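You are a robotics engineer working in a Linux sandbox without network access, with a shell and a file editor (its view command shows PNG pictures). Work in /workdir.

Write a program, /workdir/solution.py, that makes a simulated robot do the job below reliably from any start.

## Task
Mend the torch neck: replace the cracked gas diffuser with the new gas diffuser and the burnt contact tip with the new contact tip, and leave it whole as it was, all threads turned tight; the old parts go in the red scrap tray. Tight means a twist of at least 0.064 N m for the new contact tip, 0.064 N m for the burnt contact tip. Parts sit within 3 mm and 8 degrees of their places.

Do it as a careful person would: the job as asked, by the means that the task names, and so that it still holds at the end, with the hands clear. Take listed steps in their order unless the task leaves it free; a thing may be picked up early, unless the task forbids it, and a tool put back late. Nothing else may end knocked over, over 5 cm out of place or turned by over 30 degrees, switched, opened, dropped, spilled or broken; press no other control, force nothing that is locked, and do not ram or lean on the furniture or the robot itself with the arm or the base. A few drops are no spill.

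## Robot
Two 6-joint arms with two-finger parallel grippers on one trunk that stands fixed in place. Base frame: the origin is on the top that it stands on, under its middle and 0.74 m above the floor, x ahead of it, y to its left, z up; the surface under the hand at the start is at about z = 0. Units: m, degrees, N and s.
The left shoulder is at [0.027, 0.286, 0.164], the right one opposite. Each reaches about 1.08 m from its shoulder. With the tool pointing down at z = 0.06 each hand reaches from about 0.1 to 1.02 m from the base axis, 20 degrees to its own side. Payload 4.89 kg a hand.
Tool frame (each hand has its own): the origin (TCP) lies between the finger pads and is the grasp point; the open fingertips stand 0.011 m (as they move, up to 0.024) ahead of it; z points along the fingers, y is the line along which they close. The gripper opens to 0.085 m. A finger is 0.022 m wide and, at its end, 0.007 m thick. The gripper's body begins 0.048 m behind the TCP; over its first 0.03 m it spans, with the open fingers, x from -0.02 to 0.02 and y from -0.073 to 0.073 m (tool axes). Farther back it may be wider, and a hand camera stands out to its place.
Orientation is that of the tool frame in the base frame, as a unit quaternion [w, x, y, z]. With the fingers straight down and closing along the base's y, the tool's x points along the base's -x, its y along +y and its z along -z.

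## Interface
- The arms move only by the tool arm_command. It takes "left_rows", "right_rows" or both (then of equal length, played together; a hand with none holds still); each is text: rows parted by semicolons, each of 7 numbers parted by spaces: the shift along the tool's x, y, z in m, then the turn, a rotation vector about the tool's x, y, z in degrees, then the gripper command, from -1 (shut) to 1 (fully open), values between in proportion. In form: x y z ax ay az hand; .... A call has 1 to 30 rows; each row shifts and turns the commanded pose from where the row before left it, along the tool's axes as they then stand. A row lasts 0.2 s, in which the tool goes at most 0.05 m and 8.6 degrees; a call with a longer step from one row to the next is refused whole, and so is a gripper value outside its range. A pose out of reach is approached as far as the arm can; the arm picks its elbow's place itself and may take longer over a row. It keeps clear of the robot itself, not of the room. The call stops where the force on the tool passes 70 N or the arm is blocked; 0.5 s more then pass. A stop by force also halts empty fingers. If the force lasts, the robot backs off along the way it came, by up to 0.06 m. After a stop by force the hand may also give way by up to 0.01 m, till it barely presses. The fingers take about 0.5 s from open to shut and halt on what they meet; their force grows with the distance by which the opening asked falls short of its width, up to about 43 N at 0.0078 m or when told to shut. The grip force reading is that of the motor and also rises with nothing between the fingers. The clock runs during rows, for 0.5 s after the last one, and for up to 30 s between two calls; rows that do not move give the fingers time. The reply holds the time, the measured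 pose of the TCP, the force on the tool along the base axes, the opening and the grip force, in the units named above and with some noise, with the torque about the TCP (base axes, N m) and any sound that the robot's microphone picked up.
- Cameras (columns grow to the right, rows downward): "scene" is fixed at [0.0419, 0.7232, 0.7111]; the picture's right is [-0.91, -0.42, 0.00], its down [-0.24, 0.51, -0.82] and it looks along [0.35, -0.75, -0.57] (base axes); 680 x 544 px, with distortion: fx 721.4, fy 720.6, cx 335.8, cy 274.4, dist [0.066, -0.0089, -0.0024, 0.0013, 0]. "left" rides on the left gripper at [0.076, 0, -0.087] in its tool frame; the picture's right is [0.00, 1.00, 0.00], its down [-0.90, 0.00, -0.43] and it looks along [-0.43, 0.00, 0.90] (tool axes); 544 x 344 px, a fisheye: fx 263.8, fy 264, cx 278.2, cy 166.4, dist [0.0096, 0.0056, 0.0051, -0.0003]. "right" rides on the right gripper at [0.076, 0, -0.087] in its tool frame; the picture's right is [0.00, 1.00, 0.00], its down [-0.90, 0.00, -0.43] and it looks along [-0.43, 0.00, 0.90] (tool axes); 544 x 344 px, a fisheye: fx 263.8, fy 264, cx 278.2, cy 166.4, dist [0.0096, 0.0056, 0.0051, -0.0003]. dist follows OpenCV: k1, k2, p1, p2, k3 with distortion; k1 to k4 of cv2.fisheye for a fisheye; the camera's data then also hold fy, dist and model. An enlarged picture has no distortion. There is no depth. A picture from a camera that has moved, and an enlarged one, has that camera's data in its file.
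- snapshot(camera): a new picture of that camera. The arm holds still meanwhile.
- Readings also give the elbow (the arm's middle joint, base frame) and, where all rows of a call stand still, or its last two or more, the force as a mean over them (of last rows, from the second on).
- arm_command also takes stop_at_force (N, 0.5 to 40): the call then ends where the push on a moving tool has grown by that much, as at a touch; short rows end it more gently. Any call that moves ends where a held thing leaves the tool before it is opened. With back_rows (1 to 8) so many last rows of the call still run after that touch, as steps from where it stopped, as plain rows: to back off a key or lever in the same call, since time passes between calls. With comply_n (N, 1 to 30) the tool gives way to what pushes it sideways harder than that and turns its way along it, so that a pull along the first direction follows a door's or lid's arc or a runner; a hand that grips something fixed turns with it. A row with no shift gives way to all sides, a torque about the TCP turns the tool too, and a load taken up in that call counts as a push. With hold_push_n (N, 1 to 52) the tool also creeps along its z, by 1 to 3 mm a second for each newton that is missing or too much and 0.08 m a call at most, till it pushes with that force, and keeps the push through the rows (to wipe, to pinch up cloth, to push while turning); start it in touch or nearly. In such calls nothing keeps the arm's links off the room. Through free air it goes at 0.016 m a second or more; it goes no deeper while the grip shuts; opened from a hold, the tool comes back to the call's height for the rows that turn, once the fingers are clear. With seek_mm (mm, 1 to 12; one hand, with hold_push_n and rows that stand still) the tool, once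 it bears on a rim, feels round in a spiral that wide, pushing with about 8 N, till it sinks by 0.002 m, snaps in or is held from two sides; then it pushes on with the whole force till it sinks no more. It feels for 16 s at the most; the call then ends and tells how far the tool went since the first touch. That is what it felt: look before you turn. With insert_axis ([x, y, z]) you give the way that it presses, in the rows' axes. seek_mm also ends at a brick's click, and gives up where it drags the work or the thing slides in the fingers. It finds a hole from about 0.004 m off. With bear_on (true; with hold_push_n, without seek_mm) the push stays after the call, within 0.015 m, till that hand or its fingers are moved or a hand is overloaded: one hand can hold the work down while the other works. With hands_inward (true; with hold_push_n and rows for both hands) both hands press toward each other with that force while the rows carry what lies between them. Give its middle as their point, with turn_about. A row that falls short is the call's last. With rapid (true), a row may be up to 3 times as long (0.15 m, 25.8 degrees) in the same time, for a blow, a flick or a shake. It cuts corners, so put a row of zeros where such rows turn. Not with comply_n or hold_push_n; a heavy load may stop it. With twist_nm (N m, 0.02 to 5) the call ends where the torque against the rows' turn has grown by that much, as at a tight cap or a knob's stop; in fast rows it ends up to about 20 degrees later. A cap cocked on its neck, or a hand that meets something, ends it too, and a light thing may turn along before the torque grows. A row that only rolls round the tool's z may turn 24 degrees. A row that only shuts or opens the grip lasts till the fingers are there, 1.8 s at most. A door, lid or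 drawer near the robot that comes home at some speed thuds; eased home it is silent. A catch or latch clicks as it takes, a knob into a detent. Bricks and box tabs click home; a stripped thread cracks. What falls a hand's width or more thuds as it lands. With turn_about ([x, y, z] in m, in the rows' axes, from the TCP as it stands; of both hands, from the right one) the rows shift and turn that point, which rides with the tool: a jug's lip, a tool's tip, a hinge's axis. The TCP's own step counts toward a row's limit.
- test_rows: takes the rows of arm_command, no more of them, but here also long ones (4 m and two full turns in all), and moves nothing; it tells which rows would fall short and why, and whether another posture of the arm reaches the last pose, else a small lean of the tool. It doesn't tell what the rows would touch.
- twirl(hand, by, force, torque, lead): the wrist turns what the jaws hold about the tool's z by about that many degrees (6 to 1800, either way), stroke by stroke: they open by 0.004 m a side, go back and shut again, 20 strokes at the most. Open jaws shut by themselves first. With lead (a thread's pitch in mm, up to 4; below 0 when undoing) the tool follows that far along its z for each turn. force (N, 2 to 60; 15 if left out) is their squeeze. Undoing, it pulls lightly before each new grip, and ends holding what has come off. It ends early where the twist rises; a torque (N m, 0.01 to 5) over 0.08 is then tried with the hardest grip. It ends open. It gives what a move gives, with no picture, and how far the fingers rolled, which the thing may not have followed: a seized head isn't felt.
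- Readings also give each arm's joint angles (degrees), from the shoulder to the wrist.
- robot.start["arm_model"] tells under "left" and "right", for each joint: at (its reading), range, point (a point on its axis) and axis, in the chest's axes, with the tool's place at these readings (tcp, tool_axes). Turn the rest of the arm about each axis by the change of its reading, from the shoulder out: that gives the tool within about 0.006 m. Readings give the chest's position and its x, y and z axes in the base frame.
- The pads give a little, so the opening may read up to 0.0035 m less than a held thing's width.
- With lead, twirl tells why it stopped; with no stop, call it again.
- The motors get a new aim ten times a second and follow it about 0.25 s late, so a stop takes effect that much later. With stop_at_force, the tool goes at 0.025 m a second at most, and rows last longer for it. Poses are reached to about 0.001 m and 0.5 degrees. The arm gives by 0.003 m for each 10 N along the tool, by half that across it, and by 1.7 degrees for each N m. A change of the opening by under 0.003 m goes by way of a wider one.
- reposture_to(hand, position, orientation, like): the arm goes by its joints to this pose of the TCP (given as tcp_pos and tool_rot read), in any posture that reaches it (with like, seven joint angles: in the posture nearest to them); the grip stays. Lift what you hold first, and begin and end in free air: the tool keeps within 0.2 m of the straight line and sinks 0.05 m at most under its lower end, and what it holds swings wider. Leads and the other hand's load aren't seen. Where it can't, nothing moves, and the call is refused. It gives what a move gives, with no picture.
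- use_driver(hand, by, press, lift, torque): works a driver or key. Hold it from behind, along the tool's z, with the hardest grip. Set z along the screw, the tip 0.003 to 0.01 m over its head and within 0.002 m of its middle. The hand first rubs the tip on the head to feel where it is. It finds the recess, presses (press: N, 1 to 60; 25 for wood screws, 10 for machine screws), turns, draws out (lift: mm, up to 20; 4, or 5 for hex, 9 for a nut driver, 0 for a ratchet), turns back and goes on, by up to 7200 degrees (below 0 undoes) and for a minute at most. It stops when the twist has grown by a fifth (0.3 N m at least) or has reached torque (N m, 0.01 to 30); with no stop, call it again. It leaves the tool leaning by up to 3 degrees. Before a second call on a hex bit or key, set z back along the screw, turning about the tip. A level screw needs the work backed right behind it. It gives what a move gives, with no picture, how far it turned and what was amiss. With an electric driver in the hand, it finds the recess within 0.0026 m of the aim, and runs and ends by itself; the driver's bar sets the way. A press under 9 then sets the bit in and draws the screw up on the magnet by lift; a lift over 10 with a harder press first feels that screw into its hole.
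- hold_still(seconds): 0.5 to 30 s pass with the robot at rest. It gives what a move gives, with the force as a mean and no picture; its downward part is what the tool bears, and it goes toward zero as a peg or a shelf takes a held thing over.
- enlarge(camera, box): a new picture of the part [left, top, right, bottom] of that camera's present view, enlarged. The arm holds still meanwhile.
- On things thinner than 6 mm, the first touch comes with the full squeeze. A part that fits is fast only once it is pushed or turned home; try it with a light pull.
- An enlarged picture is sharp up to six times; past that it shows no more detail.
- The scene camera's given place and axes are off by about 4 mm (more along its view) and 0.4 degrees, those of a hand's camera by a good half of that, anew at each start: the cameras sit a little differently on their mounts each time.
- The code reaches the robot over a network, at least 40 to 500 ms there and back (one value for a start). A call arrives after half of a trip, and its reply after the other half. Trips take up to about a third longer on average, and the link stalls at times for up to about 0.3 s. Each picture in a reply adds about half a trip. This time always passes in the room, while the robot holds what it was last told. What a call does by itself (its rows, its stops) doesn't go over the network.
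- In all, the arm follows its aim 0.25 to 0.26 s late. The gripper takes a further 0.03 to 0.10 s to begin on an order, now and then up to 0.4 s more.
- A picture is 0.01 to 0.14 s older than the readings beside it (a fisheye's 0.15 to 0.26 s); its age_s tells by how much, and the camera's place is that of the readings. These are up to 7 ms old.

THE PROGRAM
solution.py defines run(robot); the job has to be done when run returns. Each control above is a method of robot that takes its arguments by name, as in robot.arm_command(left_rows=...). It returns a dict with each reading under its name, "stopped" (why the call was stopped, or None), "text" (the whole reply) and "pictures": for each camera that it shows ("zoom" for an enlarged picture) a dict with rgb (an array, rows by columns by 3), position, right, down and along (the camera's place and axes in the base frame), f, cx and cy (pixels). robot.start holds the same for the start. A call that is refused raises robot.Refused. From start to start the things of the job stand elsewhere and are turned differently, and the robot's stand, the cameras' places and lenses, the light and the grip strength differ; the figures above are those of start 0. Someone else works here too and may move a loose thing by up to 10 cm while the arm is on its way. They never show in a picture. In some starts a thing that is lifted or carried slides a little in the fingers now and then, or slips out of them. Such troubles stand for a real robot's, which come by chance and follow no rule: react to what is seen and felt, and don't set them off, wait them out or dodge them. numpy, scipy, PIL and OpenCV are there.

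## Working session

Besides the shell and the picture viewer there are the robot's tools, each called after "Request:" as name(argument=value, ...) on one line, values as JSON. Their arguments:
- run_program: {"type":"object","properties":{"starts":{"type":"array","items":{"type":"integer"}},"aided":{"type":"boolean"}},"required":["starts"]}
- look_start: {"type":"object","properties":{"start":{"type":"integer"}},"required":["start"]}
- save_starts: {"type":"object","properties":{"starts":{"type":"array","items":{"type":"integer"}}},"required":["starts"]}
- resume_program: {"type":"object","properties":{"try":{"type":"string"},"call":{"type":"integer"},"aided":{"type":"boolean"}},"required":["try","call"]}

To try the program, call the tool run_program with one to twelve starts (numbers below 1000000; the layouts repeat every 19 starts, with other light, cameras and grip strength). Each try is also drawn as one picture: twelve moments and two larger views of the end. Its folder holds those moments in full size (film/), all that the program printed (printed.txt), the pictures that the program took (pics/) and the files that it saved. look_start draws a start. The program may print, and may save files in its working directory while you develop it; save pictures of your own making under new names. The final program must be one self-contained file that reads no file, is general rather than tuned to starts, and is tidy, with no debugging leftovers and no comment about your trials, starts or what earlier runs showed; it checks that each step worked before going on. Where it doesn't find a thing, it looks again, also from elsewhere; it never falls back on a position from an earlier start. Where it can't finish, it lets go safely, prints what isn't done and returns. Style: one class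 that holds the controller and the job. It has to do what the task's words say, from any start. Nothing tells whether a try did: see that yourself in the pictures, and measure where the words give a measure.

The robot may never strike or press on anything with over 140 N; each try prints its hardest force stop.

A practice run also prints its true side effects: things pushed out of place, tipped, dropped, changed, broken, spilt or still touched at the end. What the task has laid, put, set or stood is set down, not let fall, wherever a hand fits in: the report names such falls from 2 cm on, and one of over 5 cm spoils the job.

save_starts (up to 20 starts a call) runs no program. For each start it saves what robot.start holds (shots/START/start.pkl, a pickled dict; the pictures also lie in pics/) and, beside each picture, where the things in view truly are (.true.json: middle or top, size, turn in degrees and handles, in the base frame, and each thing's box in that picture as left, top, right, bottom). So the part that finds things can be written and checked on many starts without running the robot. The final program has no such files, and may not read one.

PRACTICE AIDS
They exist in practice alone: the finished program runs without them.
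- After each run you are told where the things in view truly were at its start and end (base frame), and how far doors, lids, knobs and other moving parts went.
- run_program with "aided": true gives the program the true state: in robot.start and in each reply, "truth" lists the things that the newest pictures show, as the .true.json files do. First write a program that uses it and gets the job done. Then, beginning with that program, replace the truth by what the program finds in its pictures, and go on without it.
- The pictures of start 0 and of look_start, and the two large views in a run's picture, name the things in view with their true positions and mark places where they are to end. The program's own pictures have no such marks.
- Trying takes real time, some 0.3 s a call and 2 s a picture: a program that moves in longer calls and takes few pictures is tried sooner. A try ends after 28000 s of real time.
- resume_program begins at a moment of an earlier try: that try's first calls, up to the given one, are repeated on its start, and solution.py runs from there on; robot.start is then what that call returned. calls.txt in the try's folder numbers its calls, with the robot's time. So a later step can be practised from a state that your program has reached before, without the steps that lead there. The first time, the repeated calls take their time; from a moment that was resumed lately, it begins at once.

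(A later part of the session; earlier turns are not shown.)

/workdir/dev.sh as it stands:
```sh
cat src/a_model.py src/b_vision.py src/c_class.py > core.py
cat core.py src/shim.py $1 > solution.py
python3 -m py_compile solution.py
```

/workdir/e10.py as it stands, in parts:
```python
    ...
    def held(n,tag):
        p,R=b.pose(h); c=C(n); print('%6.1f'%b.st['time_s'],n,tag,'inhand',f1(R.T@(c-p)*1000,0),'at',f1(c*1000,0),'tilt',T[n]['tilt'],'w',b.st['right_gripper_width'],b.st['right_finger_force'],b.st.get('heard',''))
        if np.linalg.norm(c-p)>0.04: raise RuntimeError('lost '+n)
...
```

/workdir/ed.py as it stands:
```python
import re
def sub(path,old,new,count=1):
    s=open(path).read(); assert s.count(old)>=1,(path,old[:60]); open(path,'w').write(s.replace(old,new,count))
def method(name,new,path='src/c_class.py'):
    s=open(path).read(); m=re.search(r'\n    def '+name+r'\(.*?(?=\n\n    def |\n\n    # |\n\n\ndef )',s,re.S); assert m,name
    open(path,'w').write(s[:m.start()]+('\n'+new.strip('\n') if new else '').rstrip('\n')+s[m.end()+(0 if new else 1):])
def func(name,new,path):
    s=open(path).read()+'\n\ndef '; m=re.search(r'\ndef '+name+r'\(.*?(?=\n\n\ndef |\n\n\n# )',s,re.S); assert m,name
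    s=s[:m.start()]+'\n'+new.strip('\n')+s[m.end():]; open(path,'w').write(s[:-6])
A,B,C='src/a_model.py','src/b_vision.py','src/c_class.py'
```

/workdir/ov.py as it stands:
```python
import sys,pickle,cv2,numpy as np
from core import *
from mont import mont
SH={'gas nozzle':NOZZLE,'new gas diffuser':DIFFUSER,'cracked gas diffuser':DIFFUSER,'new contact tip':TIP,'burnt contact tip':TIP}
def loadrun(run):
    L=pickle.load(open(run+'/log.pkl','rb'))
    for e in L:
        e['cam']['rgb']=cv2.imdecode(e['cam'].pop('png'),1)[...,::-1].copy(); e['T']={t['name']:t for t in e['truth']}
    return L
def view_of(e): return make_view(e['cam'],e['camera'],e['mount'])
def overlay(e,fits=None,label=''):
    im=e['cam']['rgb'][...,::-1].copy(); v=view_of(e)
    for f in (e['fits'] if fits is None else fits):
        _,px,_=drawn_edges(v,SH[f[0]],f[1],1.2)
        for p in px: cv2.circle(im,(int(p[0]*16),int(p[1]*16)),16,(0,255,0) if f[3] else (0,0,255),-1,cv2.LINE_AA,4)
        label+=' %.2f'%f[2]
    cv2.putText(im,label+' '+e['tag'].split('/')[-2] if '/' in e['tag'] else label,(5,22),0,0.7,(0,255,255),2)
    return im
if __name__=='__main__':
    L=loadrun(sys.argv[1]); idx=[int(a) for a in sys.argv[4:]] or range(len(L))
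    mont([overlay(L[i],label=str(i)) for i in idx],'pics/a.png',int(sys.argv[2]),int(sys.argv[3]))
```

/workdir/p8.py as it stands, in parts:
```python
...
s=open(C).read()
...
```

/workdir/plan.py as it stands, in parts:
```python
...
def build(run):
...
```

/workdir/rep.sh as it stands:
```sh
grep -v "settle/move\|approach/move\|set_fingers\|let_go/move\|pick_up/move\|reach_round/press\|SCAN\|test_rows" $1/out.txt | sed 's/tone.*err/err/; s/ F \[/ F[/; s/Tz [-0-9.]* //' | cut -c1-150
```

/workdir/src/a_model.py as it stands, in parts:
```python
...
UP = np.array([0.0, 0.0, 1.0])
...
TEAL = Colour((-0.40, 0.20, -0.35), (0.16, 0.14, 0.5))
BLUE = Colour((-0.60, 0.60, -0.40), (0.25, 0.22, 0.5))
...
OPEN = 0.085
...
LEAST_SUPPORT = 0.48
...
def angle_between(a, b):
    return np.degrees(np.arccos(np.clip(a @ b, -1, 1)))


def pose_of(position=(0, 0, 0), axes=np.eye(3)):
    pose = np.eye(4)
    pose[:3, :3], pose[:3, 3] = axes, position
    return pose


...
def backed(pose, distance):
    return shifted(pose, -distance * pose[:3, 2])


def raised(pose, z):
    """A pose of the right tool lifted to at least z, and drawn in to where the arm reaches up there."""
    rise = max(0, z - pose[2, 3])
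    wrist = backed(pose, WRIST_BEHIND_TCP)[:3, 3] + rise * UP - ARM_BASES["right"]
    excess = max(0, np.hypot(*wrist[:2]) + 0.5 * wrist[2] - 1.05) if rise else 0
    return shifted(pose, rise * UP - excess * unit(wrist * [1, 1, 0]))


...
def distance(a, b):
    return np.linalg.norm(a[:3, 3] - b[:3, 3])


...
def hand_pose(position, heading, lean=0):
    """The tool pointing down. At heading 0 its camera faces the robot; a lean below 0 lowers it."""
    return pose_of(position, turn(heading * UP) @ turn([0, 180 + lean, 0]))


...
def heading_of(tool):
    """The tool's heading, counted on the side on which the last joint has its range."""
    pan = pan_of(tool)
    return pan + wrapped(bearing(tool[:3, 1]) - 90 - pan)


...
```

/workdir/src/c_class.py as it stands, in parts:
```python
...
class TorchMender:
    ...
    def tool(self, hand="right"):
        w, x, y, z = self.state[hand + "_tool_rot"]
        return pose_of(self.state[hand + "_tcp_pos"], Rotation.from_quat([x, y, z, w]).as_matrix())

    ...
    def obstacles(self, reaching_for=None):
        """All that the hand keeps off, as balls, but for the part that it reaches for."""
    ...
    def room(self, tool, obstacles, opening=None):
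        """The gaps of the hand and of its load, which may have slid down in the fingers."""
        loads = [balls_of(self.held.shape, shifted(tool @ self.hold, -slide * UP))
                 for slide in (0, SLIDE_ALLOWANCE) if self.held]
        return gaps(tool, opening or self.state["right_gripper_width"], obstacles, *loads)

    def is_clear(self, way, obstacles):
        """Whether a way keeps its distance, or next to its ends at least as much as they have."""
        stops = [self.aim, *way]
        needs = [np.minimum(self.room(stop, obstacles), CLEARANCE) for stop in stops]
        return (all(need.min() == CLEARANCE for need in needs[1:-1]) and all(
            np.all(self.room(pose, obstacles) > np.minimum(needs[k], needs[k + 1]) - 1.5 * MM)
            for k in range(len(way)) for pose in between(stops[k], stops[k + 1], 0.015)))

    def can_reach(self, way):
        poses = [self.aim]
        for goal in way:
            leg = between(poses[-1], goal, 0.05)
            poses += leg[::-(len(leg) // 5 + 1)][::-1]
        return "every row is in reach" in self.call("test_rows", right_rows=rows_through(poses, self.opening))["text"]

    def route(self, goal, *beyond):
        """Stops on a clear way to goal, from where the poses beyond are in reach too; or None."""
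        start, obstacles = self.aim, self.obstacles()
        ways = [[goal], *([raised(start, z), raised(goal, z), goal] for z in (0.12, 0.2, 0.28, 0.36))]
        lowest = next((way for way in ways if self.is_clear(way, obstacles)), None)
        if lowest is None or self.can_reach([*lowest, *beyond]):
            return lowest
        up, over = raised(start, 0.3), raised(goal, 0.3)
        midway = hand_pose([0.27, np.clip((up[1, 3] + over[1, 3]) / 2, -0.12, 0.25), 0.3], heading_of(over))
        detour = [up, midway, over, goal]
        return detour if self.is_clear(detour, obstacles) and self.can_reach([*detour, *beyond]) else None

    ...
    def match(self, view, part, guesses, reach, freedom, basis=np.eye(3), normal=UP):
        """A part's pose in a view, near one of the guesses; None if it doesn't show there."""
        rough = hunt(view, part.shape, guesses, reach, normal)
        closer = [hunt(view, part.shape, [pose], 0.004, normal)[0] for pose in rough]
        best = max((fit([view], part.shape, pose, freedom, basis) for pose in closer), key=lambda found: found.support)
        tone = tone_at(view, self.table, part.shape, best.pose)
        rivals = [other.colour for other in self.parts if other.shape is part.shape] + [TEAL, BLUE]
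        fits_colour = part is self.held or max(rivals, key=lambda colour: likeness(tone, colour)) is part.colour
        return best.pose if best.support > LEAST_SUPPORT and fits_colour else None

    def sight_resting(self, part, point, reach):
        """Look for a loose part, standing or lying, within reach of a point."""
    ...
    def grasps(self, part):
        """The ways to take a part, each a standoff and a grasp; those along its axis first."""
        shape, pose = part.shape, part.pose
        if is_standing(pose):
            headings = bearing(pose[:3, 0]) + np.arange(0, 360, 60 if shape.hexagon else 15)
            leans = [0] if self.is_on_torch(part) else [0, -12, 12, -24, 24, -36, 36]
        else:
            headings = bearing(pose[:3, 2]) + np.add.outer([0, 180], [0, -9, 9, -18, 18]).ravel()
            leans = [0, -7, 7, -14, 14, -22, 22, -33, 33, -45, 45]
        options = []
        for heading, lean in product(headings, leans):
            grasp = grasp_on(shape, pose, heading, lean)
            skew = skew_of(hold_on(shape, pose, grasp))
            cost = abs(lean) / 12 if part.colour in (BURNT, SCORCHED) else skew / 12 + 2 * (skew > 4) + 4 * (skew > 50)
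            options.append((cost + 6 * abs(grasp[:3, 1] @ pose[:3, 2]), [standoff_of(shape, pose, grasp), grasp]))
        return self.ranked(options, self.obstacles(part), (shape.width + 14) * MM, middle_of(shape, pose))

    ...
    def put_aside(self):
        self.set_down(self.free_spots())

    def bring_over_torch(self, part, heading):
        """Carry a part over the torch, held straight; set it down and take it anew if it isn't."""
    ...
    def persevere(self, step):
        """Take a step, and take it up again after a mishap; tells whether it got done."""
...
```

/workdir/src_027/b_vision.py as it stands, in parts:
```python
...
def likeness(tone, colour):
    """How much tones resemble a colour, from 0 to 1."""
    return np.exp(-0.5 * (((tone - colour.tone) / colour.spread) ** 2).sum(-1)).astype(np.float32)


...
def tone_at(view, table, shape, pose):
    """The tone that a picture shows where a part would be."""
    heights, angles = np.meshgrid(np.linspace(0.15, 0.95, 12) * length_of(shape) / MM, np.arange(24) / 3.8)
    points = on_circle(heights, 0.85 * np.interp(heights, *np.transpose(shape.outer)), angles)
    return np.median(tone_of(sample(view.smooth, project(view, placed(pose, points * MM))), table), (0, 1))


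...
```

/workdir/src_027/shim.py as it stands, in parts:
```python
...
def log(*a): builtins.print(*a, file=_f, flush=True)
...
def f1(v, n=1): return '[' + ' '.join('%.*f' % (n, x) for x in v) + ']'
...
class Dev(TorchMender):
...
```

```bash
cd /workdir; for r in 238 257; do echo == $r; sh rep.sh runs/030_start$r | sed -n '/MATCH.*new gas diffuser/,/fit_diffuser\/lower/p' | grep -v "take_off\|scrap\|burnt\|cracked\|nozzle" | cut -c1-135 | head -24; done; echo == 276; grep -B4 -A2 "slipped" runs/030_start276/out.txt | sed 's/tone.*err/err/; s/Tz [-0-9.]* //' | cut -c1-170;  sh rep.sh runs/030_start276 | sed -n '/diffuser slipped/,$p' | head -14
```

```text
== 238
   MATCH 10 new gas diffuser OK sup [0.67 0.40 0.61 0.43] [164.5 45.0 9.8] tilt 90.0 err [-0.5 1.0 0.8] tilt 90 0.5s
59 82 put_aside/set_down/press [340.2 -100.5 60.3] h-30 l0 F[0.3 -0.3 0.2] w 24.8 foot -111.7 STOP20   
   MATCH 18 new gas diffuser OK sup [0.83 0.46 0.83 0.36] [164.4 44.7 9.8] tilt 90.0 err [-0.6 0.7 0.8] tilt 90 0.3s
   MATCH 19 new gas diffuser OK sup [0.70 0.70 0.70 0.69] [162.9 45.9 40.8] tilt 90.5 err [-1.1 0.9 0.8] tilt 90 0.3s
   HOLD new gas diffuser True [-4.9 0.0 20.2] -> [-7.7 0.3 20.3] skew 75.7
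131 277 put_aside/set_down/press [353.4 30.6 28.3] h-60 l14 F[-0.3 0.7 1.0] w 18.5 foot -102.7 STOP20   
   MATCH 20 new gas diffuser FAIL sup [0.59 0.62 0.42 0.25] [359.4 21.5 9.8] tilt 90.0 err [-0.6 2.5 0.8] tilt 90 0.3s
## Trouble: the new gas diffuser isn't where it was
141 291 back_away/press [328.7 74.3 103.7] h-60 l45 F[0.1 0.1 -0.7] w 43.5     
   MATCH 21 new gas diffuser FAIL sup [0.29 0.30] [222.3 51.9 147.1] tilt 0.0 err [-137.7 32.9 138.1] tilt 90 0.2s
   MATCH 22 new gas diffuser FAIL sup [0.27 0.32] [225.1 54.0 146.7] tilt 0.0 err [-134.9 35.0 137.7] tilt 90 0.1s
   MATCH 27 new gas diffuser OK sup [0.62 0.62 0.49 0.35] [359.7 19.0 9.7] tilt 90.0 err [-0.3 -0.0 0.7] tilt 90 0.3s
   MATCH 28 new gas diffuser OK sup [0.71 0.71 0.31 0.33] [360.2 19.3 9.7] tilt 90.0 err [0.2 0.3 0.7] tilt 90 0.3s
   MATCH 29 new gas diffuser OK sup [0.70 0.61 0.73 0.74] [352.7 33.9 40.1] tilt 88.1 err [-0.3 1.9 5.1] tilt 90 0.4s
   HOLD new gas diffuser True [0.2 -0.0 25.0] -> [0.4 -0.4 25.0] skew 45.1
188 348 put_aside/set_down/press [327.9 125.2 29.4] h120 l45 F[0.1 0.0 1.0] w 18.3 foot -112.8 STOP21   
   MATCH 30 new gas diffuser OK sup [0.79 0.39 0.37 0.38] [319.0 141.1 11.2] tilt 0.0 err [0.0 0.1 0.2] tilt 0 0.4s
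   MATCH 31 new gas diffuser OK sup [0.45 0.75 0.47 0.46] [226.2 50.4 205.4] tilt 0.4 err [0.2 0.4 1.4] tilt 0 0.5s
   HOLD new gas diffuser True [0.2 0.0 17.6] -> [-0.9 0.1 17.6] skew 0.3
208 373 fit_diffuser/lower_onto_torch/press [225.3 49.8 192.3] h50 l0 F[0.2 -0.1 0.5] w 18.2 foot 50.4    
   MATCH 32 new gas diffuser OK sup [0.74 0.75] [224.8 50.5 146.3] tilt 0.0 err [-0.2 0.5 0.3] tilt 0 0.1s
   MATCH 33 new contact tip OK sup [0.74 0.74 0.74 0.74] [41.7 242.5 18.6] tilt 0.0 err [0.7 0.5 -0.4] tilt 0 0.5s
   MATCH 34 new contact tip OK sup [0.78 0.78 0.78 0.73] [225.3 50.4 212.1] tilt 0.4 err [-0.7 0.4 0.1] tilt 0 0.4s
   HOLD new contact tip True [0.3 -0.0 15.2] -> [0.7 -0.3 15.2] skew 0.0
== 257
   MATCH 10 new gas diffuser OK sup [0.65 0.44 0.43 0.50] [163.6 43.3 10.0] tilt 90.0 err [-1.4 -0.7 1.0] tilt 90 0.6s
61 94 put_aside/set_down/press [339.7 -98.2 53.0] h-30 l0 F[0.3 0.4 0.2] w 24.6 foot -113.0 STOP21   
   MATCH 18 new gas diffuser OK sup [0.83 0.45 0.83 0.35] [163.5 43.4 10.0] tilt 90.0 err [-1.5 -0.6 1.0] tilt 90 0.3s
   MATCH 19 new gas diffuser OK sup [0.78 0.78 0.73 0.58] [158.8 42.8 42.0] tilt 94.5 err [-1.2 -0.2 1.0] tilt 93 0.3s
   HOLD new gas diffuser True [-4.8 -0.0 20.3] -> [-6.0 -0.5 20.3] skew 79.8
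133 302 put_aside/set_down/press [356.1 27.5 27.4] h-60 l10 F[0.1 0.5 0.9] w 18.3 foot -105.0 STOP22   
   MATCH 20 new gas diffuser FAIL sup [0.75 0.47 0.25 0.38] [362.3 19.8 9.9] tilt 90.0 err [-0.7 -0.2 0.9] tilt 90 0.4s
## Trouble: the new gas diffuser isn't where it was
143 318 back_away/press [329.3 72.3 101.0] h-60 l45 F[0.0 -0.4 0.6] w 43.4     
   MATCH 21 new gas diffuser FAIL sup [0.28 0.28] [221.1 51.0 147.6] tilt 0.0 err [-141.9 31.0 138.6] tilt 90 0.2s
   MATCH 22 new gas diffuser FAIL sup [0.30 0.30] [224.1 52.9 146.7] tilt 0.0 err [-138.9 32.9 137.7] tilt 90 0.2s
   MATCH 27 new gas diffuser OK sup [0.64 0.56 0.49 0.36] [361.7 19.8 10.0] tilt 90.0 err [-1.3 -0.2 1.0] tilt 90 0.6s
   MATCH 28 new gas diffuser OK sup [0.72 0.72 0.32 0.31] [362.1 19.8 10.0] tilt 90.0 err [-0.9 -0.2 1.0] tilt 90 0.4s
   MATCH 29 new gas diffuser OK sup [0.68 0.37 0.69 0.68] [354.7 31.0 38.6] tilt 93.8 err [-0.3 -1.0 2.6] tilt 90 0.4s
   HOLD new gas diffuser True [0.3 0.0 24.8] -> [1.4 1.2 24.8] skew 48.7
191 384 put_aside/set_down/press [329.6 124.8 28.0] h120 l48 F[0.2 -0.1 -0.4] w 18.6 foot -113.9 STOP21   
   MATCH 30 new gas diffuser OK sup [0.78 0.36 0.37 0.29] [319.4 140.7 11.6] tilt 0.0 err [-0.6 -0.3 0.6] tilt 0 0.5s
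   MATCH 31 new gas diffuser OK sup [0.76 0.70 0.48 0.48] [223.7 50.3 208.1] tilt 0.6 err [-1.3 -0.7 1.1] tilt 0 0.2s
   HOLD new gas diffuser True [0.4 -0.0 17.5] -> [0.6 0.2 17.5] skew 0.1
213 413 fit_diffuser/lower_onto_torch/press [224.8 50.0 193.4] h50 l0 F[0.1 -0.2 -0.2] w 18.3 foot 51.4    
   MATCH 32 new gas diffuser OK sup [0.71 0.68] [224.2 49.2 146.5] tilt 0.0 err [-0.8 -0.8 0.5] tilt 0 0.1s
   MATCH 33 new contact tip OK sup [0.72 0.72 0.72 0.72] [40.9 241.2 18.8] tilt 0.0 err [-0.1 -0.8 -0.2] tilt 0 0.5s
   MATCH 34 new contact tip OK sup [0.80 0.51 0.80 0.80] [222.0 48.5 211.9] tilt 0.2 err [-1.0 -1.5 0.9] tilt 0 0.4s
   HOLD new contact tip True [-0.0 0.0 14.6] -> [-0.6 0.6 14.6] skew 0.1
== 276
55 76 take/take_off/press [224.4 48.9 253.4] h-30 l0 F [-0.8 -0.7 -1.1] w 25.1 foot 87.6  pop  
   MATCH 11 gas nozzle OK sup [0.77 0.44 0.39 0.33] [223.8 48.0 221.1] tilt 0.1 err [-0.2 -1.0 1.1] tilt 1 1.0s
   HOLD gas nozzle True [-0.1 -0.0 13.9] -> [0.2 -1.1 32.2] skew 0.2
59 80 set_down/approach/move [272.7 -13.8 192.2] h-30 l1 F [-0.8 -2.0 -0.4] w 0.1 foot 8.1 stopped in row 4 (right hand): the held thing left the tool; the commanded pose
## Trouble: the gas nozzle slipped out of the fingers
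61 84 back_away/set_fingers [272.6 -13.8 192.1] h-30 l1 F [-0.6 0.3 0.2] w 30.1     
62 87 back_away/press [273.2 -14.0 252.1] h-30 l1 F [0.6 -0.3 0.2] w 30.1     
--
191 380 pick_up/grip/set_fingers [383.5 -21.9 29.7] h-75 l0 F [-0.1 0.0 -0.8] w 18.5     
192 381 take/pick_up/move [383.6 -22.1 61.8] h-75 l0 F [-0.5 -0.4 -0.8] w 18.5 foot -80.9    
194 383 bring_over_torch/approach/move [382.5 -21.1 279.7] h-75 l0 F [0.7 -0.3 -0.7] w 18.5 foot 137.0    
195 387 bring_over_torch/approach/move [225.0 48.5 281.1] h50 l0 F [-0.6 -0.7 0.2] w 0.0 foot 138.4  thud  
## Trouble: the new gas diffuser slipped out of the fingers
197 391 back_away/set_fingers [225.0 48.7 281.2] h50 l0 F [0.7 -0.6 1.0] w 30.0     
199 393 sight_on_torch/approach/move [213.9 28.1 199.3] h60 l25 F [0.2 0.0 0.6] w 30.0     
## Trouble: the new gas diffuser slipped out of the fingers
   MATCH 26 new gas diffuser FAIL sup [0.29 0.31] [221.8 51.0 146.9] tilt 0.0 err [-20.2 16.0 127.9] tilt 180 0.2s
   MATCH 27 new gas diffuser FAIL sup [0.31 0.26] [224.6 52.5 146.7] tilt 0.0 err [-17.4 17.5 127.7] tilt 180 0.2s
   MATCH 32 new gas diffuser OK sup [0.80 0.35 0.30 0.31] [241.3 34.6 19.3] tilt 0.0 err [-0.7 -0.4 0.3] tilt 180 0.3s
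## Trouble: there is no clear way within reach
231 429 back_away/press [221.8 44.0 303.4] h150 l0 F[-0.2 -0.4 0.0] w 42.9     
## Trouble: there is no clear way within reach
## Trouble: there is no clear way within reach
## Trouble: there is no clear way within reach
## Trouble: there is no clear way within reach
## Not done: fit the new gas diffuser; screw the new contact tip in; put the gas nozzle back on
## calls 243 pics 33 time 453.7 real 607
```

```bash
cd /workdir; cat > p9.py <<'E'
from ed import *
sub(C,'''        tone = tone_at(view, self.table, part.shape, best.pose)
        rivals = [other.colour for other in self.parts if other.shape is part.shape] + [TEAL, BLUE]
        fits_colour = part is self.held or max(rivals, key=lambda colour: likeness(tone, colour)) is part.colour
        return best.pose if best.support > LEAST_SUPPORT and fits_colour else None
''','''        tone = tone_at(view, self.table, part.shape, best.pose)
        twins = [other.colour for other in self.parts if other.shape is part.shape
                 and (other is part or other.pose is None or distance(other.pose, best.pose) < 0.12)]
        colour = max([TEAL, BLUE, *twins], key=lambda rival: likeness(tone, rival))
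        return best.pose if best.support > LEAST_SUPPORT and (part is self.held or colour is part.colour) else None
''')
sub(C,"[0, -12, 12, -24, 24, -36, 36]","range(-48, 49, 12)")
sub(C,"for z in (0.12, 0.2, 0.28, 0.36))]","for z in (0.12, 0.2, 0.24, 0.28, 0.36))]")
E
python3 p9.py; sh dev.sh
cat > t11.py <<'E'
from plan import *
run='runs/030_start276'; m=build(run); L=loadrun(run)
m.nozzle.pose=pose_of([0.34,-0.099,0]); p=m.new_diffuser; p.pose=L[32]['fits'][0][1]
m.aim=hand_pose([0.22,0.044,0.3],150); m.tool=lambda:m.aim; m.state=dict(m.state,right_gripper_width=0.033)
G=m.grasps(p); print(len(G))
for g in G[:6]: print('h%.0f l%.0f'%(heading_of(g[1]),angle_between(-UP,g[1][:3,2])),m.room(g[1],m.obstacles(p))*1e3,m.route(*g) is not None)
E
python3 t11.py
cat > camp.py <<'E'

_call = Dev.call
_c = SimpleNamespace(armed=False, rng=None)
def _dcall(s, control, **a):
    names = [f.name for f in traceback.extract_stack()]
    if control == 'arm_command' and s.held and _c.armed and 'approach' in names:
        rows = a['right_rows'].split(';')
        if _c.rng.random() < min(1, len(rows) / 9):
            _c.armed = False; k = int(_c.rng.integers(0, len(rows)))
            g = ' %.3f' % (2 * (s.state['right_gripper_width'] + 0.008) / OPEN - 1)
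            rows = [r if i < k else r.rsplit(' ', 1)[0] + g for i, r in enumerate(rows)]
            r = _call(s, control, right_rows=';'.join(rows))
            log('DROP', s.held.name, k, len(rows), f1(s.tool()[:3, 3] * 1000, 0))
            return dict(_call(s, control, right_rows='0 0 0 0 0 0 -1'), stopped='dropped')
    return _call(s, control, **a)
Dev.call = _dcall
def _mend(s):
    global print
    _c.rng = np.random.default_rng(int(abs(s.robot.start['right_tcp_pos'][0]) * 1e4) + SEED)
    say, print = print, lambda *a: log('##', *a)
    for step in (s.park_left_arm, s.look_round, s.remove_nozzle): s.persevere(step)
    parts, out = [s.nozzle, s.new_tip, s.new_diffuser], []
    for k in range(CYCLES):
        if not parts: break
        part = parts[k % len(parts)]; _c.armed = True; s.mishaps = []; t0 = s.state['time_s']
        ok = s.persevere(lambda: (s.bring_over_torch(part, 50), s.put_aside()))
        t = s.T.get(part.name, {})
        log('CYCLE', k, part.name, ok, t.get('centre'), t.get('tilt'))
        out.append('%s:%s' % (part.name.split()[-1][:3], '%.0f' % (s.state['time_s'] - t0) if ok else 'FAIL'))
        if not ok:
            parts.remove(part)
            if s.held: break
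    print = say
    print(' '.join(out))
Dev.mend = _mend
SEED, CYCLES = 1, 6
E
sh dev.sh camp.py
```

```text
7
h195 l36 [ 1.9  0.9  7.1 13.2 22.8 35.9 41.4 13.5 63.6] False
h210 l36 [ 2.9  2.   3.2  8.1 17.5 30.6 41.4  8.3 66.7] False
h210 l48 [ 2.2  1.8 10.5 19.5 32.3 50.5 13.  30.6 17.2] False
h195 l48 [ 0.3  1.1 14.6 24.7 37.5 53.4 13.  35.7 13.8] False
h15 l48 [ 0.3  1.1 14.6 24.7 37.5 53.4 11.6 45.6 13.8] False
h30 l48 [ 2.2  1.8 10.5 19.5 32.3 50.5  7.6 45.6 17.2] False
```

```bash
cd /workdir; cat > p10.py <<'E'
from ed import *
method('route','''
    def route(self, goal, *beyond):
        """Stops on a clear way to goal, from where the poses beyond are in reach too; or None.

        The way goes straight, else up and over, and in tight places along the tool's axis at its ends.
        """
        obstacles, ways = self.obstacles(), [[goal]]
        for out, into in product(([], [backed(self.aim, 0.08)]), ([], [backed(goal, 0.08)])):
            start, end = [self.aim, *out][-1], [*into, goal][0]
            ways += [[*out, raised(start, z), raised(end, z), *into, goal] for z in (0.12, 0.2, 0.24, 0.28, 0.36)]
        lowest = next((way for way in ways if self.is_clear(way, obstacles)), None)
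        if lowest is None or self.can_reach([*lowest, *beyond]):
            return lowest
        up, over = raised(self.aim, 0.3), raised(goal, 0.3)
        midway = hand_pose([0.27, np.clip((up[1, 3] + over[1, 3]) / 2, -0.12, 0.25), 0.3], heading_of(over))
        detour = [up, midway, over, goal]
        return detour if self.is_clear(detour, obstacles) and self.can_reach([*detour, *beyond]) else None
''')
E
python3 p10.py; sh dev.sh camp.py; python3 t11.py
```

```text
7
h195 l36 [ 1.9  0.9  7.1 13.2 22.8 35.9 41.4 13.5 63.6] True
h210 l36 [ 2.9  2.   3.2  8.1 17.5 30.6 41.4  8.3 66.7] True
h210 l48 [ 2.2  1.8 10.5 19.5 32.3 50.5 13.  30.6 17.2] False
h195 l48 [ 0.3  1.1 14.6 24.7 37.5 53.4 13.  35.7 13.8] False
h15 l48 [ 0.3  1.1 14.6 24.7 37.5 53.4 11.6 45.6 13.8] False
h30 l48 [ 2.2  1.8 10.5 19.5 32.3 50.5  7.6 45.6 17.2] False
```

Request:
run_program(starts=[247,248,249,250,251,252,253,254,255,256,258,259], aided=true)

```text
start 247: the program ran to its end; ended at 1054 s after 755 calls; force stops 0; side effects: none; picture: runs/031_start247/film.png
truly, at the start (base frame, m): new gas diffuser middle [0.372, 0.123, 0.011], turned 70.0 degrees; new contact tip middle [0.192, -0.014, 0.019], turned -63.0 degrees; gas nozzle middle [0.275, 0.05, 0.152], turned -90.0 degrees; burnt contact tip middle [0.275, 0.05, 0.169], turned -90.0 degrees; red scrap tray top [0.175, -0.141, 0.004], turned -63.0 degrees; leaflet middle [0.576, 0.067, 0.133], turned -107.0 degrees
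truly, at the end (base frame, m): new gas diffuser middle [0.159, 0.181, 0.011], turned 52.0 degrees; new contact tip middle [0.32, -0.158, 0.019], turned -180.0 degrees; gas nozzle middle [0.4, 0.26, 0.039], turned 68.0 degrees; cracked gas diffuser middle [0.275, 0.05, 0.146], turned -92.0 degrees; burnt contact tip middle [0.275, 0.05, 0.169], turned -90.0 degrees; red scrap tray top [0.175, -0.141, 0.004], turned -63.0 degrees; red scrap tray middle [0.175, -0.141, 0.013], turned -63.0 degrees; leaflet middle [0.576, 0.067, 0.133], turned -107.0 degrees
noz:272 tip:127 dif:37 noz:236 tip:160 dif:128
calls 755 pics 109 time 1054.1 real 1839

start 248: the program ran to its end; ended at 1194 s after 965 calls; force stops 0; side effects: none; picture: runs/031_start248/film.png
truly, at the start (base frame, m): new gas diffuser middle [0.347, 0.031, 0.011], turned 159.0 degrees; new contact tip middle [0.104, 0.135, 0.019], turned -149.0 degrees; gas nozzle middle [0.275, -0.05, 0.152], turned -90.0 degrees; burnt contact tip middle [0.275, -0.05, 0.169], turned -90.0 degrees; red scrap tray top [0.368, -0.273, 0.004], turned -79.0 degrees; leaflet middle [0.51, 0.03, 0.133], turned -95.0 degrees; red scrap tray middle [0.368, -0.273, 0.013], turned -79.0 degrees
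truly, at the end (base frame, m): new gas diffuser middle [0.159, 0.158, 0.011], turned -114.0 degrees; new contact tip middle [0.281, -0.001, 0.007], turned 106.0 degrees; gas nozzle middle [0.18, 0.04, 0.039], turned 92.0 degrees; burnt contact tip middle [0.275, -0.05, 0.169], turned -90.0 degrees; red scrap tray top [0.368, -0.273, 0.004], turned -79.0 degrees; leaflet middle [0.51, 0.03, 0.133], turned -95.0 degrees
noz:150 tip:FAIL noz:99 dif:84 noz:128 dif:87
calls 965 pics 189 time 1193.8 real 2173

start 249: the program ran to its end; ended at 961 s after 730 calls; force stops 0; side effects: none; picture: runs/031_start249/film.png
truly, at the start (base frame, m): new gas diffuser middle [0.208, 0.117, 0.011], turned 135.0 degrees; new contact tip middle [0.094, 0.065, 0.019], turned 76.0 degrees; gas nozzle middle [0.225, 0.05, 0.152], turned -90.0 degrees; burnt contact tip middle [0.225, 0.05, 0.169], turned -90.0 degrees; red scrap tray top [0.095, -0.163, 0.004], turned -119.0 degrees; leaflet middle [0.476, -0.009, 0.133], turned -92.0 degrees
truly, at the end (base frame, m): new gas diffuser middle [0.301, 0.14, 0.011], turned -79.0 degrees; new contact tip middle [0.319, 0.298, 0.019], turned 120.0 degrees; gas nozzle middle [0.14, 0.138, 0.039], turned -98.0 degrees; cracked gas diffuser middle [0.225, 0.05, 0.146], turned -90.0 degrees; burnt contact tip middle [0.225, 0.05, 0.169], turned -90.0 degrees; red scrap tray top [0.095, -0.163, 0.004], turned -119.0 degrees; leaflet middle [0.476, -0.009, 0.133], turned -92.0 degrees; red scrap tray middle [0.095, -0.163, 0.013], turned -119.0 degrees
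noz:140 tip:134 dif:136 noz:99 tip:164 dif:202
calls 730 pics 110 time 960.5 real 1735

start 250: the program ran to its end; ended at 1068 s after 779 calls; force stops 0; side effects: none; picture: runs/031_start250/film.png
truly, at the start (base frame, m): new gas diffuser middle [0.15, -0.001, 0.011], turned 121.0 degrees; new contact tip middle [0.222, 0.025, 0.019], turned -84.0 degrees; gas nozzle middle [0.225, -0.05, 0.152], turned -90.0 degrees; burnt contact tip middle [0.225, -0.05, 0.169], turned -90.0 degrees; red scrap tray top [0.257, -0.312, 0.004], turned -83.0 degrees; leaflet middle [0.434, 0.012, 0.133], turned -93.0 degrees
truly, at the end (base frame, m): new gas diffuser middle [0.24, 0.26, 0.011], turned -161.0 degrees; new contact tip middle [0.281, 0.041, 0.019], turned -150.0 degrees; gas nozzle middle [0.305, 0.129, 0.018], turned 71.0 degrees; cracked gas diffuser middle [0.225, -0.05, 0.146], turned -91.0 degrees; burnt contact tip middle [0.225, -0.05, 0.169], turned -90.0 degrees; red scrap tray top [0.257, -0.312, 0.004], turned -83.0 degrees; leaflet middle [0.434, 0.012, 0.133], turned -93.0 degrees; electrode carton middle [0.64, 0.42, 0.02], turned -86.0 degrees
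noz:144 tip:162 dif:94 noz:FAIL tip:172 dif:89
calls 779 pics 127 time 1067.9 real 1880

start 251: the program ran to its end; ended at 1377 s after 1045 calls; force stops 2, the hardest at 70 N; side effects: neck nozzle was dropped, not set down; picture: runs/031_start251/film.png
truly, at the start (base frame, m): new gas diffuser middle [0.25, 0.054, 0.019], turned -6.0 degrees; new contact tip middle [0.197, 0.15, 0.019], turned 133.0 degrees; gas nozzle middle [0.275, 0.05, 0.152], turned -90.0 degrees; burnt contact tip middle [0.275, 0.05, 0.169], turned -90.0 degrees; red scrap tray top [0.162, -0.199, 0.004], turned -80.0 degrees; leaflet middle [0.49, 0.085, 0.133], turned -97.0 degrees
truly, at the end (base frame, m): new gas diffuser middle [0.159, -0.06, 0.011], turned 8.0 degrees; new contact tip middle [0.22, 0.08, 0.008], turned 82.0 degrees; gas nozzle middle [0.213, 0.103, 0.013], turned -95.0 degrees; burnt contact tip middle [0.275, 0.05, 0.169], turned -90.0 degrees; red scrap tray top [0.162, -0.199, 0.004], turned -80.0 degrees; red scrap tray middle [0.162, -0.199, 0.013], turned -80.0 degrees; leaflet middle [0.478, 0.085, 0.133], turned -100.0 degrees
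noz:149 tip:FAIL noz:96 dif:162 noz:FAIL dif:126
calls 1045 pics 195 time 1377.0 real 2391

start 252: the program ran to its end; ended at 1001 s after 644 calls; force stops 0; side effects: none; picture: runs/031_start252/film.png
truly, at the start (base frame, m): new gas diffuser middle [0.153, 0.123, 0.011], turned 33.0 degrees; new contact tip middle [0.117, 0.147, 0.019], turned 88.0 degrees; gas nozzle middle [0.225, 0.0, 0.152], turned -90.0 degrees; burnt contact tip middle [0.225, 0.0, 0.169], turned -90.0 degrees; red scrap tray top [0.158, -0.256, 0.004], turned -74.0 degrees; leaflet middle [0.513, 0.014, 0.133], turned -94.0 degrees
truly, at the end (base frame, m): new gas diffuser middle [0.339, 0.199, 0.011], turned 93.0 degrees; new contact tip middle [0.3, 0.299, 0.019], turned 119.0 degrees; gas nozzle middle [0.34, 0.079, 0.039], turned -170.0 degrees; cracked gas diffuser middle [0.225, 0.0, 0.146], turned -90.0 degrees; burnt contact tip middle [0.225, 0.0, 0.169], turned -90.0 degrees; red scrap tray top [0.158, -0.256, 0.004], turned -74.0 degrees; leaflet middle [0.513, 0.014, 0.133], turned -94.0 degrees; electrode carton middle [0.64, 0.47, 0.02], turned -86.0 degrees
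noz:150 tip:175 dif:153 noz:188 tip:39 dif:196
calls 644 pics 94 time 1000.6 real 1686

start 253: the program ran to its end; ended at 1029 s after 655 calls; force stops 0; side effects: none; picture: runs/031_start253/film.png
truly, at the start (base frame, m): new gas diffuser middle [0.341, 0.187, 0.011], turned -33.0 degrees; new contact tip middle [0.127, -0.059, 0.019], turned 65.0 degrees; gas nozzle middle [0.275, 0.0, 0.152], turned -90.0 degrees; burnt contact tip middle [0.275, 0.0, 0.169], turned -90.0 degrees; red scrap tray top [0.236, -0.235, 0.004], turned -112.0 degrees; leaflet middle [0.552, -0.1, 0.133], turned -85.0 degrees
truly, at the end (base frame, m): new gas diffuser middle [0.158, 0.159, 0.011], turned 98.0 degrees; new contact tip middle [0.4, 0.258, 0.019], turned -60.0 degrees; gas nozzle middle [0.161, -0.122, 0.039], turned -99.0 degrees; burnt contact tip middle [0.275, 0.0, 0.169], turned -90.0 degrees; red scrap tray top [0.236, -0.235, 0.004], turned -112.0 degrees; red scrap tray middle [0.236, -0.235, 0.013], turned -112.0 degrees
noz:157 tip:178 dif:109 noz:215 tip:106 dif:159
calls 655 pics 94 time 1028.7 real 1753

start 254: the program ran to its end; ended at 878 s after 592 calls; force stops 0; side effects: none; picture: runs/031_start254/film.png
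truly, at the start (base frame, m): new gas diffuser middle [0.204, 0.135, 0.011], turned 137.0 degrees; new contact tip middle [0.346, -0.016, 0.019], turned 102.0 degrees; gas nozzle middle [0.275, 0.0, 0.152], turned -90.0 degrees; burnt contact tip middle [0.275, 0.0, 0.169], turned -90.0 degrees; red scrap tray top [0.22, -0.206, 0.004], turned -113.0 degrees; leaflet middle [0.539, -0.132, 0.133], turned -70.0 degrees
truly, at the end (base frame, m): new gas diffuser middle [0.361, 0.301, 0.011], turned 40.0 degrees; new contact tip middle [0.37, 0.0, 0.006], turned 14.0 degrees; gas nozzle middle [0.161, 0.162, 0.039], turned -83.0 degrees; cracked gas diffuser middle [0.275, 0.0, 0.146], turned -86.0 degrees; burnt contact tip middle [0.275, 0.0, 0.169], turned -90.0 degrees; red scrap tray top [0.22, -0.206, 0.004], turned -113.0 degrees; electrode carton middle [0.69, 0.47, 0.02], turned -86.0 degrees
noz:100 tip:FAIL noz:178 dif:140 noz:107 dif:162
calls 592 pics 89 time 878.4 real 1547

start 255: the program ran to its end; ended at 861 s after 643 calls; force stops 0; side effects: none; picture: runs/031_start255/film.png
truly, at the start (base frame, m): new gas diffuser middle [0.261, 0.148, 0.023], turned -99.0 degrees; new contact tip middle [0.277, 0.067, 0.019], turned 77.0 degrees; gas nozzle middle [0.275, 0.0, 0.152], turned -90.0 degrees; burnt contact tip middle [0.275, 0.0, 0.169], turned -90.0 degrees; red scrap tray top [0.213, -0.243, 0.004], turned -98.0 degrees; leaflet middle [0.572, 0.023, 0.133], turned -109.0 degrees; electrode carton middle [0.69, 0.47, 0.02], turned -86.0 degrees
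truly, at the end (base frame, m): new gas diffuser middle [0.159, -0.099, 0.011], turned -128.0 degrees; new contact tip middle [0.4, 0.221, 0.006], turned -90.0 degrees; gas nozzle middle [0.38, 0.1, 0.039], turned -105.0 degrees; cracked gas diffuser middle [0.275, 0.0, 0.146], turned -97.0 degrees; burnt contact tip middle [0.275, 0.0, 0.169], turned -90.0 degrees; red scrap tray top [0.213, -0.243, 0.004], turned -98.0 degrees; red scrap tray middle [0.213, -0.243, 0.013], turned -98.0 degrees; leaflet middle [0.572, 0.023, 0.133], turned -109.0 degrees
noz:162 tip:FAIL noz:163 dif:85 noz:77 dif:117
calls 643 pics 91 time 860.9 real 1563

start 256: the program ran to its end; ended at 1057 s after 809 calls; force stops 0; side effects: none; picture: runs/031_start256/film.png
truly, at the start (base frame, m): new gas diffuser middle [0.364, 0.126, 0.011], turned -11.0 degrees; new contact tip middle [0.391, 0.079, 0.019], turned -173.0 degrees; gas nozzle middle [0.275, 0.1, 0.152], turned -90.0 degrees; burnt contact tip middle [0.275, 0.1, 0.169], turned -90.0 degrees; red scrap tray top [0.313, -0.139, 0.004], turned -104.0 degrees; red scrap tray middle [0.313, -0.139, 0.013], turned -104.0 degrees
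truly, at the end (base frame, m): new gas diffuser middle [0.202, -0.099, 0.011], turned -11.0 degrees; new contact tip middle [0.401, 0.119, 0.019], turned -120.0 degrees; gas nozzle middle [0.399, -0.021, 0.039], turned 130.0 degrees; cracked gas diffuser middle [0.275, 0.1, 0.146], turned -92.0 degrees; burnt contact tip middle [0.275, 0.1, 0.169], turned -90.0 degrees; red scrap tray top [0.313, -0.139, 0.004], turned -104.0 degrees; red scrap tray middle [0.313, -0.139, 0.013], turned -104.0 degrees
noz:334 tip:151 dif:84 noz:134 tip:145 dif:127
calls 809 pics 125 time 1057.3 real 1950

start 258: the program ran to its end; ended at 967 s after 689 calls; force stops 0; side effects: none; picture: runs/031_start258/film.png
truly, at the start (base frame, m): new gas diffuser middle [0.116, 0.081, 0.011], turned -80.0 degrees; new contact tip middle [0.26, 0.28, 0.019], turned 49.0 degrees; gas nozzle middle [0.225, -0.05, 0.152], turned -90.0 degrees; burnt contact tip middle [0.225, -0.05, 0.169], turned -90.0 degrees; red scrap tray top [0.35, -0.265, 0.004], turned -97.0 degrees; leaflet middle [0.445, 0.072, 0.133], turned -100.0 degrees; red scrap tray middle [0.35, -0.265, 0.013], turned -97.0 degrees
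truly, at the end (base frame, m): new gas diffuser middle [0.259, 0.259, 0.011], turned -122.0 degrees; new contact tip middle [0.139, 0.12, 0.019], turned -89.0 degrees; gas nozzle middle [0.299, 0.071, 0.013], turned -34.0 degrees; burnt contact tip middle [0.225, -0.05, 0.169], turned -90.0 degrees; red scrap tray top [0.35, -0.265, 0.004], turned -97.0 degrees; leaflet middle [0.445, 0.072, 0.133], turned -100.0 degrees; electrode carton middle [0.64, 0.42, 0.02], turned -86.0 degrees
noz:FAIL dif:144 tip:187 dif:107 tip:207 dif:135
calls 689 pics 96 time 967.2 real 1640

start 259: the program ran to its end; ended at 886 s after 687 calls; force stops 0; side effects: none; picture: runs/031_start259/film.png
truly, at the start (base frame, m): new gas diffuser middle [0.357, 0.124, 0.011], turned 76.0 degrees; new contact tip middle [0.202, -0.008, 0.019], turned 136.0 degrees; gas nozzle middle [0.275, 0.0, 0.152], turned -90.0 degrees; burnt contact tip middle [0.275, 0.0, 0.169], turned -90.0 degrees; red scrap tray top [0.137, -0.166, 0.004], turned -62.0 degrees; leaflet middle [0.605, -0.114, 0.133], turned -78.0 degrees
truly, at the end (base frame, m): new gas diffuser middle [0.542, 0.29, 0.009], turned 169.0 degrees; new contact tip middle [0.16, 0.159, 0.019], turned 118.0 degrees; gas nozzle middle [0.362, -0.18, 0.039], turned -91.0 degrees; cracked gas diffuser middle [0.275, 0.0, 0.146], turned -89.0 degrees; burnt contact tip middle [0.275, 0.0, 0.169], turned -90.0 degrees; red scrap tray top [0.137, -0.166, 0.004], turned -62.0 degrees; red scrap tray middle [0.137, -0.166, 0.013], turned -62.0 degrees
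noz:132 tip:150 dif:FAIL tip:154 noz:96 tip:179
calls 687 pics 95 time 886.4 real 1606
```

```bash
cd /workdir; cat > cyc.py <<'E'
import sys,glob,re,collections
for run in sorted(glob.glob(sys.argv[1])):
    cur=[]
    for l in open(run+'/out.txt'):
        cur.append(l)
        if l.startswith('CYCLE'):
            tr=[x[12:].strip()[:60] for x in cur if x.startswith('## Trouble')]
            if 'False' in l or len(tr)>1:
                m=[x for x in cur if 'MATCH' in x]
                print(run[5:],l.strip()[6:],'| pics',m[0].split()[1],m[-1].split()[1],'|',dict(collections.Counter(re.sub(r'the (new |gas |contact )*(tip|nozzle|diffuser) ','',t) for t in tr[1:])))
            cur=[]
E
python3 cyc.py 'runs/031_*'
```

```text
031_start247 0 gas nozzle True [0.318, -0.2, 0.039] 0 | pics 4 37 | {'slipped out of the fingers': 1}
031_start247 3 gas nozzle True [0.4, 0.26, 0.039] 0 | pics 55 79 | {'slipped out of the fingers': 1}
031_start248 1 new contact tip False [0.281, -0.001, 0.007] 90 | pics 27 141 | {'is nowhere to be seen': 5}
031_start249 5 new gas diffuser True [0.301, 0.14, 0.011] 0 | pics 85 109 | {'slipped out of the fingers': 1}
031_start250 3 gas nozzle False [0.305, 0.129, 0.018] 102 | pics 51 98 | {"isn't where it was": 5}
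031_start251 1 new contact tip False [0.219, 0.081, 0.008] 104 | pics 26 141 | {'stopped in row 3 (right hand): the force on the tool passed ': 2, 'is nowhere to be seen': 3}
031_start251 4 gas nozzle False [0.158, 0.178, 0.039] 0 | pics 169 181 | {'the fingers met something on the way to the gas nozzle': 5}
031_start254 1 new contact tip False [0.37, 0.0, 0.006] 90 | pics 23 32 | {'there is no clear way within reach': 5}
031_start255 1 new contact tip False [0.4, 0.221, 0.006] 90 | pics 28 44 | {'the fingers met something on the way to the new contact tip': 5}
031_start256 0 gas nozzle True [0.159, 0.001, 0.039] 0 | pics 4 51 | {'slipped out of the fingers': 2, "didn't come to rest where it should": 2}
031_start258 0 gas nozzle False [0.299, 0.071, 0.013] 90 | pics 4 19 | {'there is no clear way within reach': 5}
031_start259 2 new gas diffuser False [0.542, 0.29, 0.009] 90 | pics 41 49 | {'there is no clear way within reach': 5}
```

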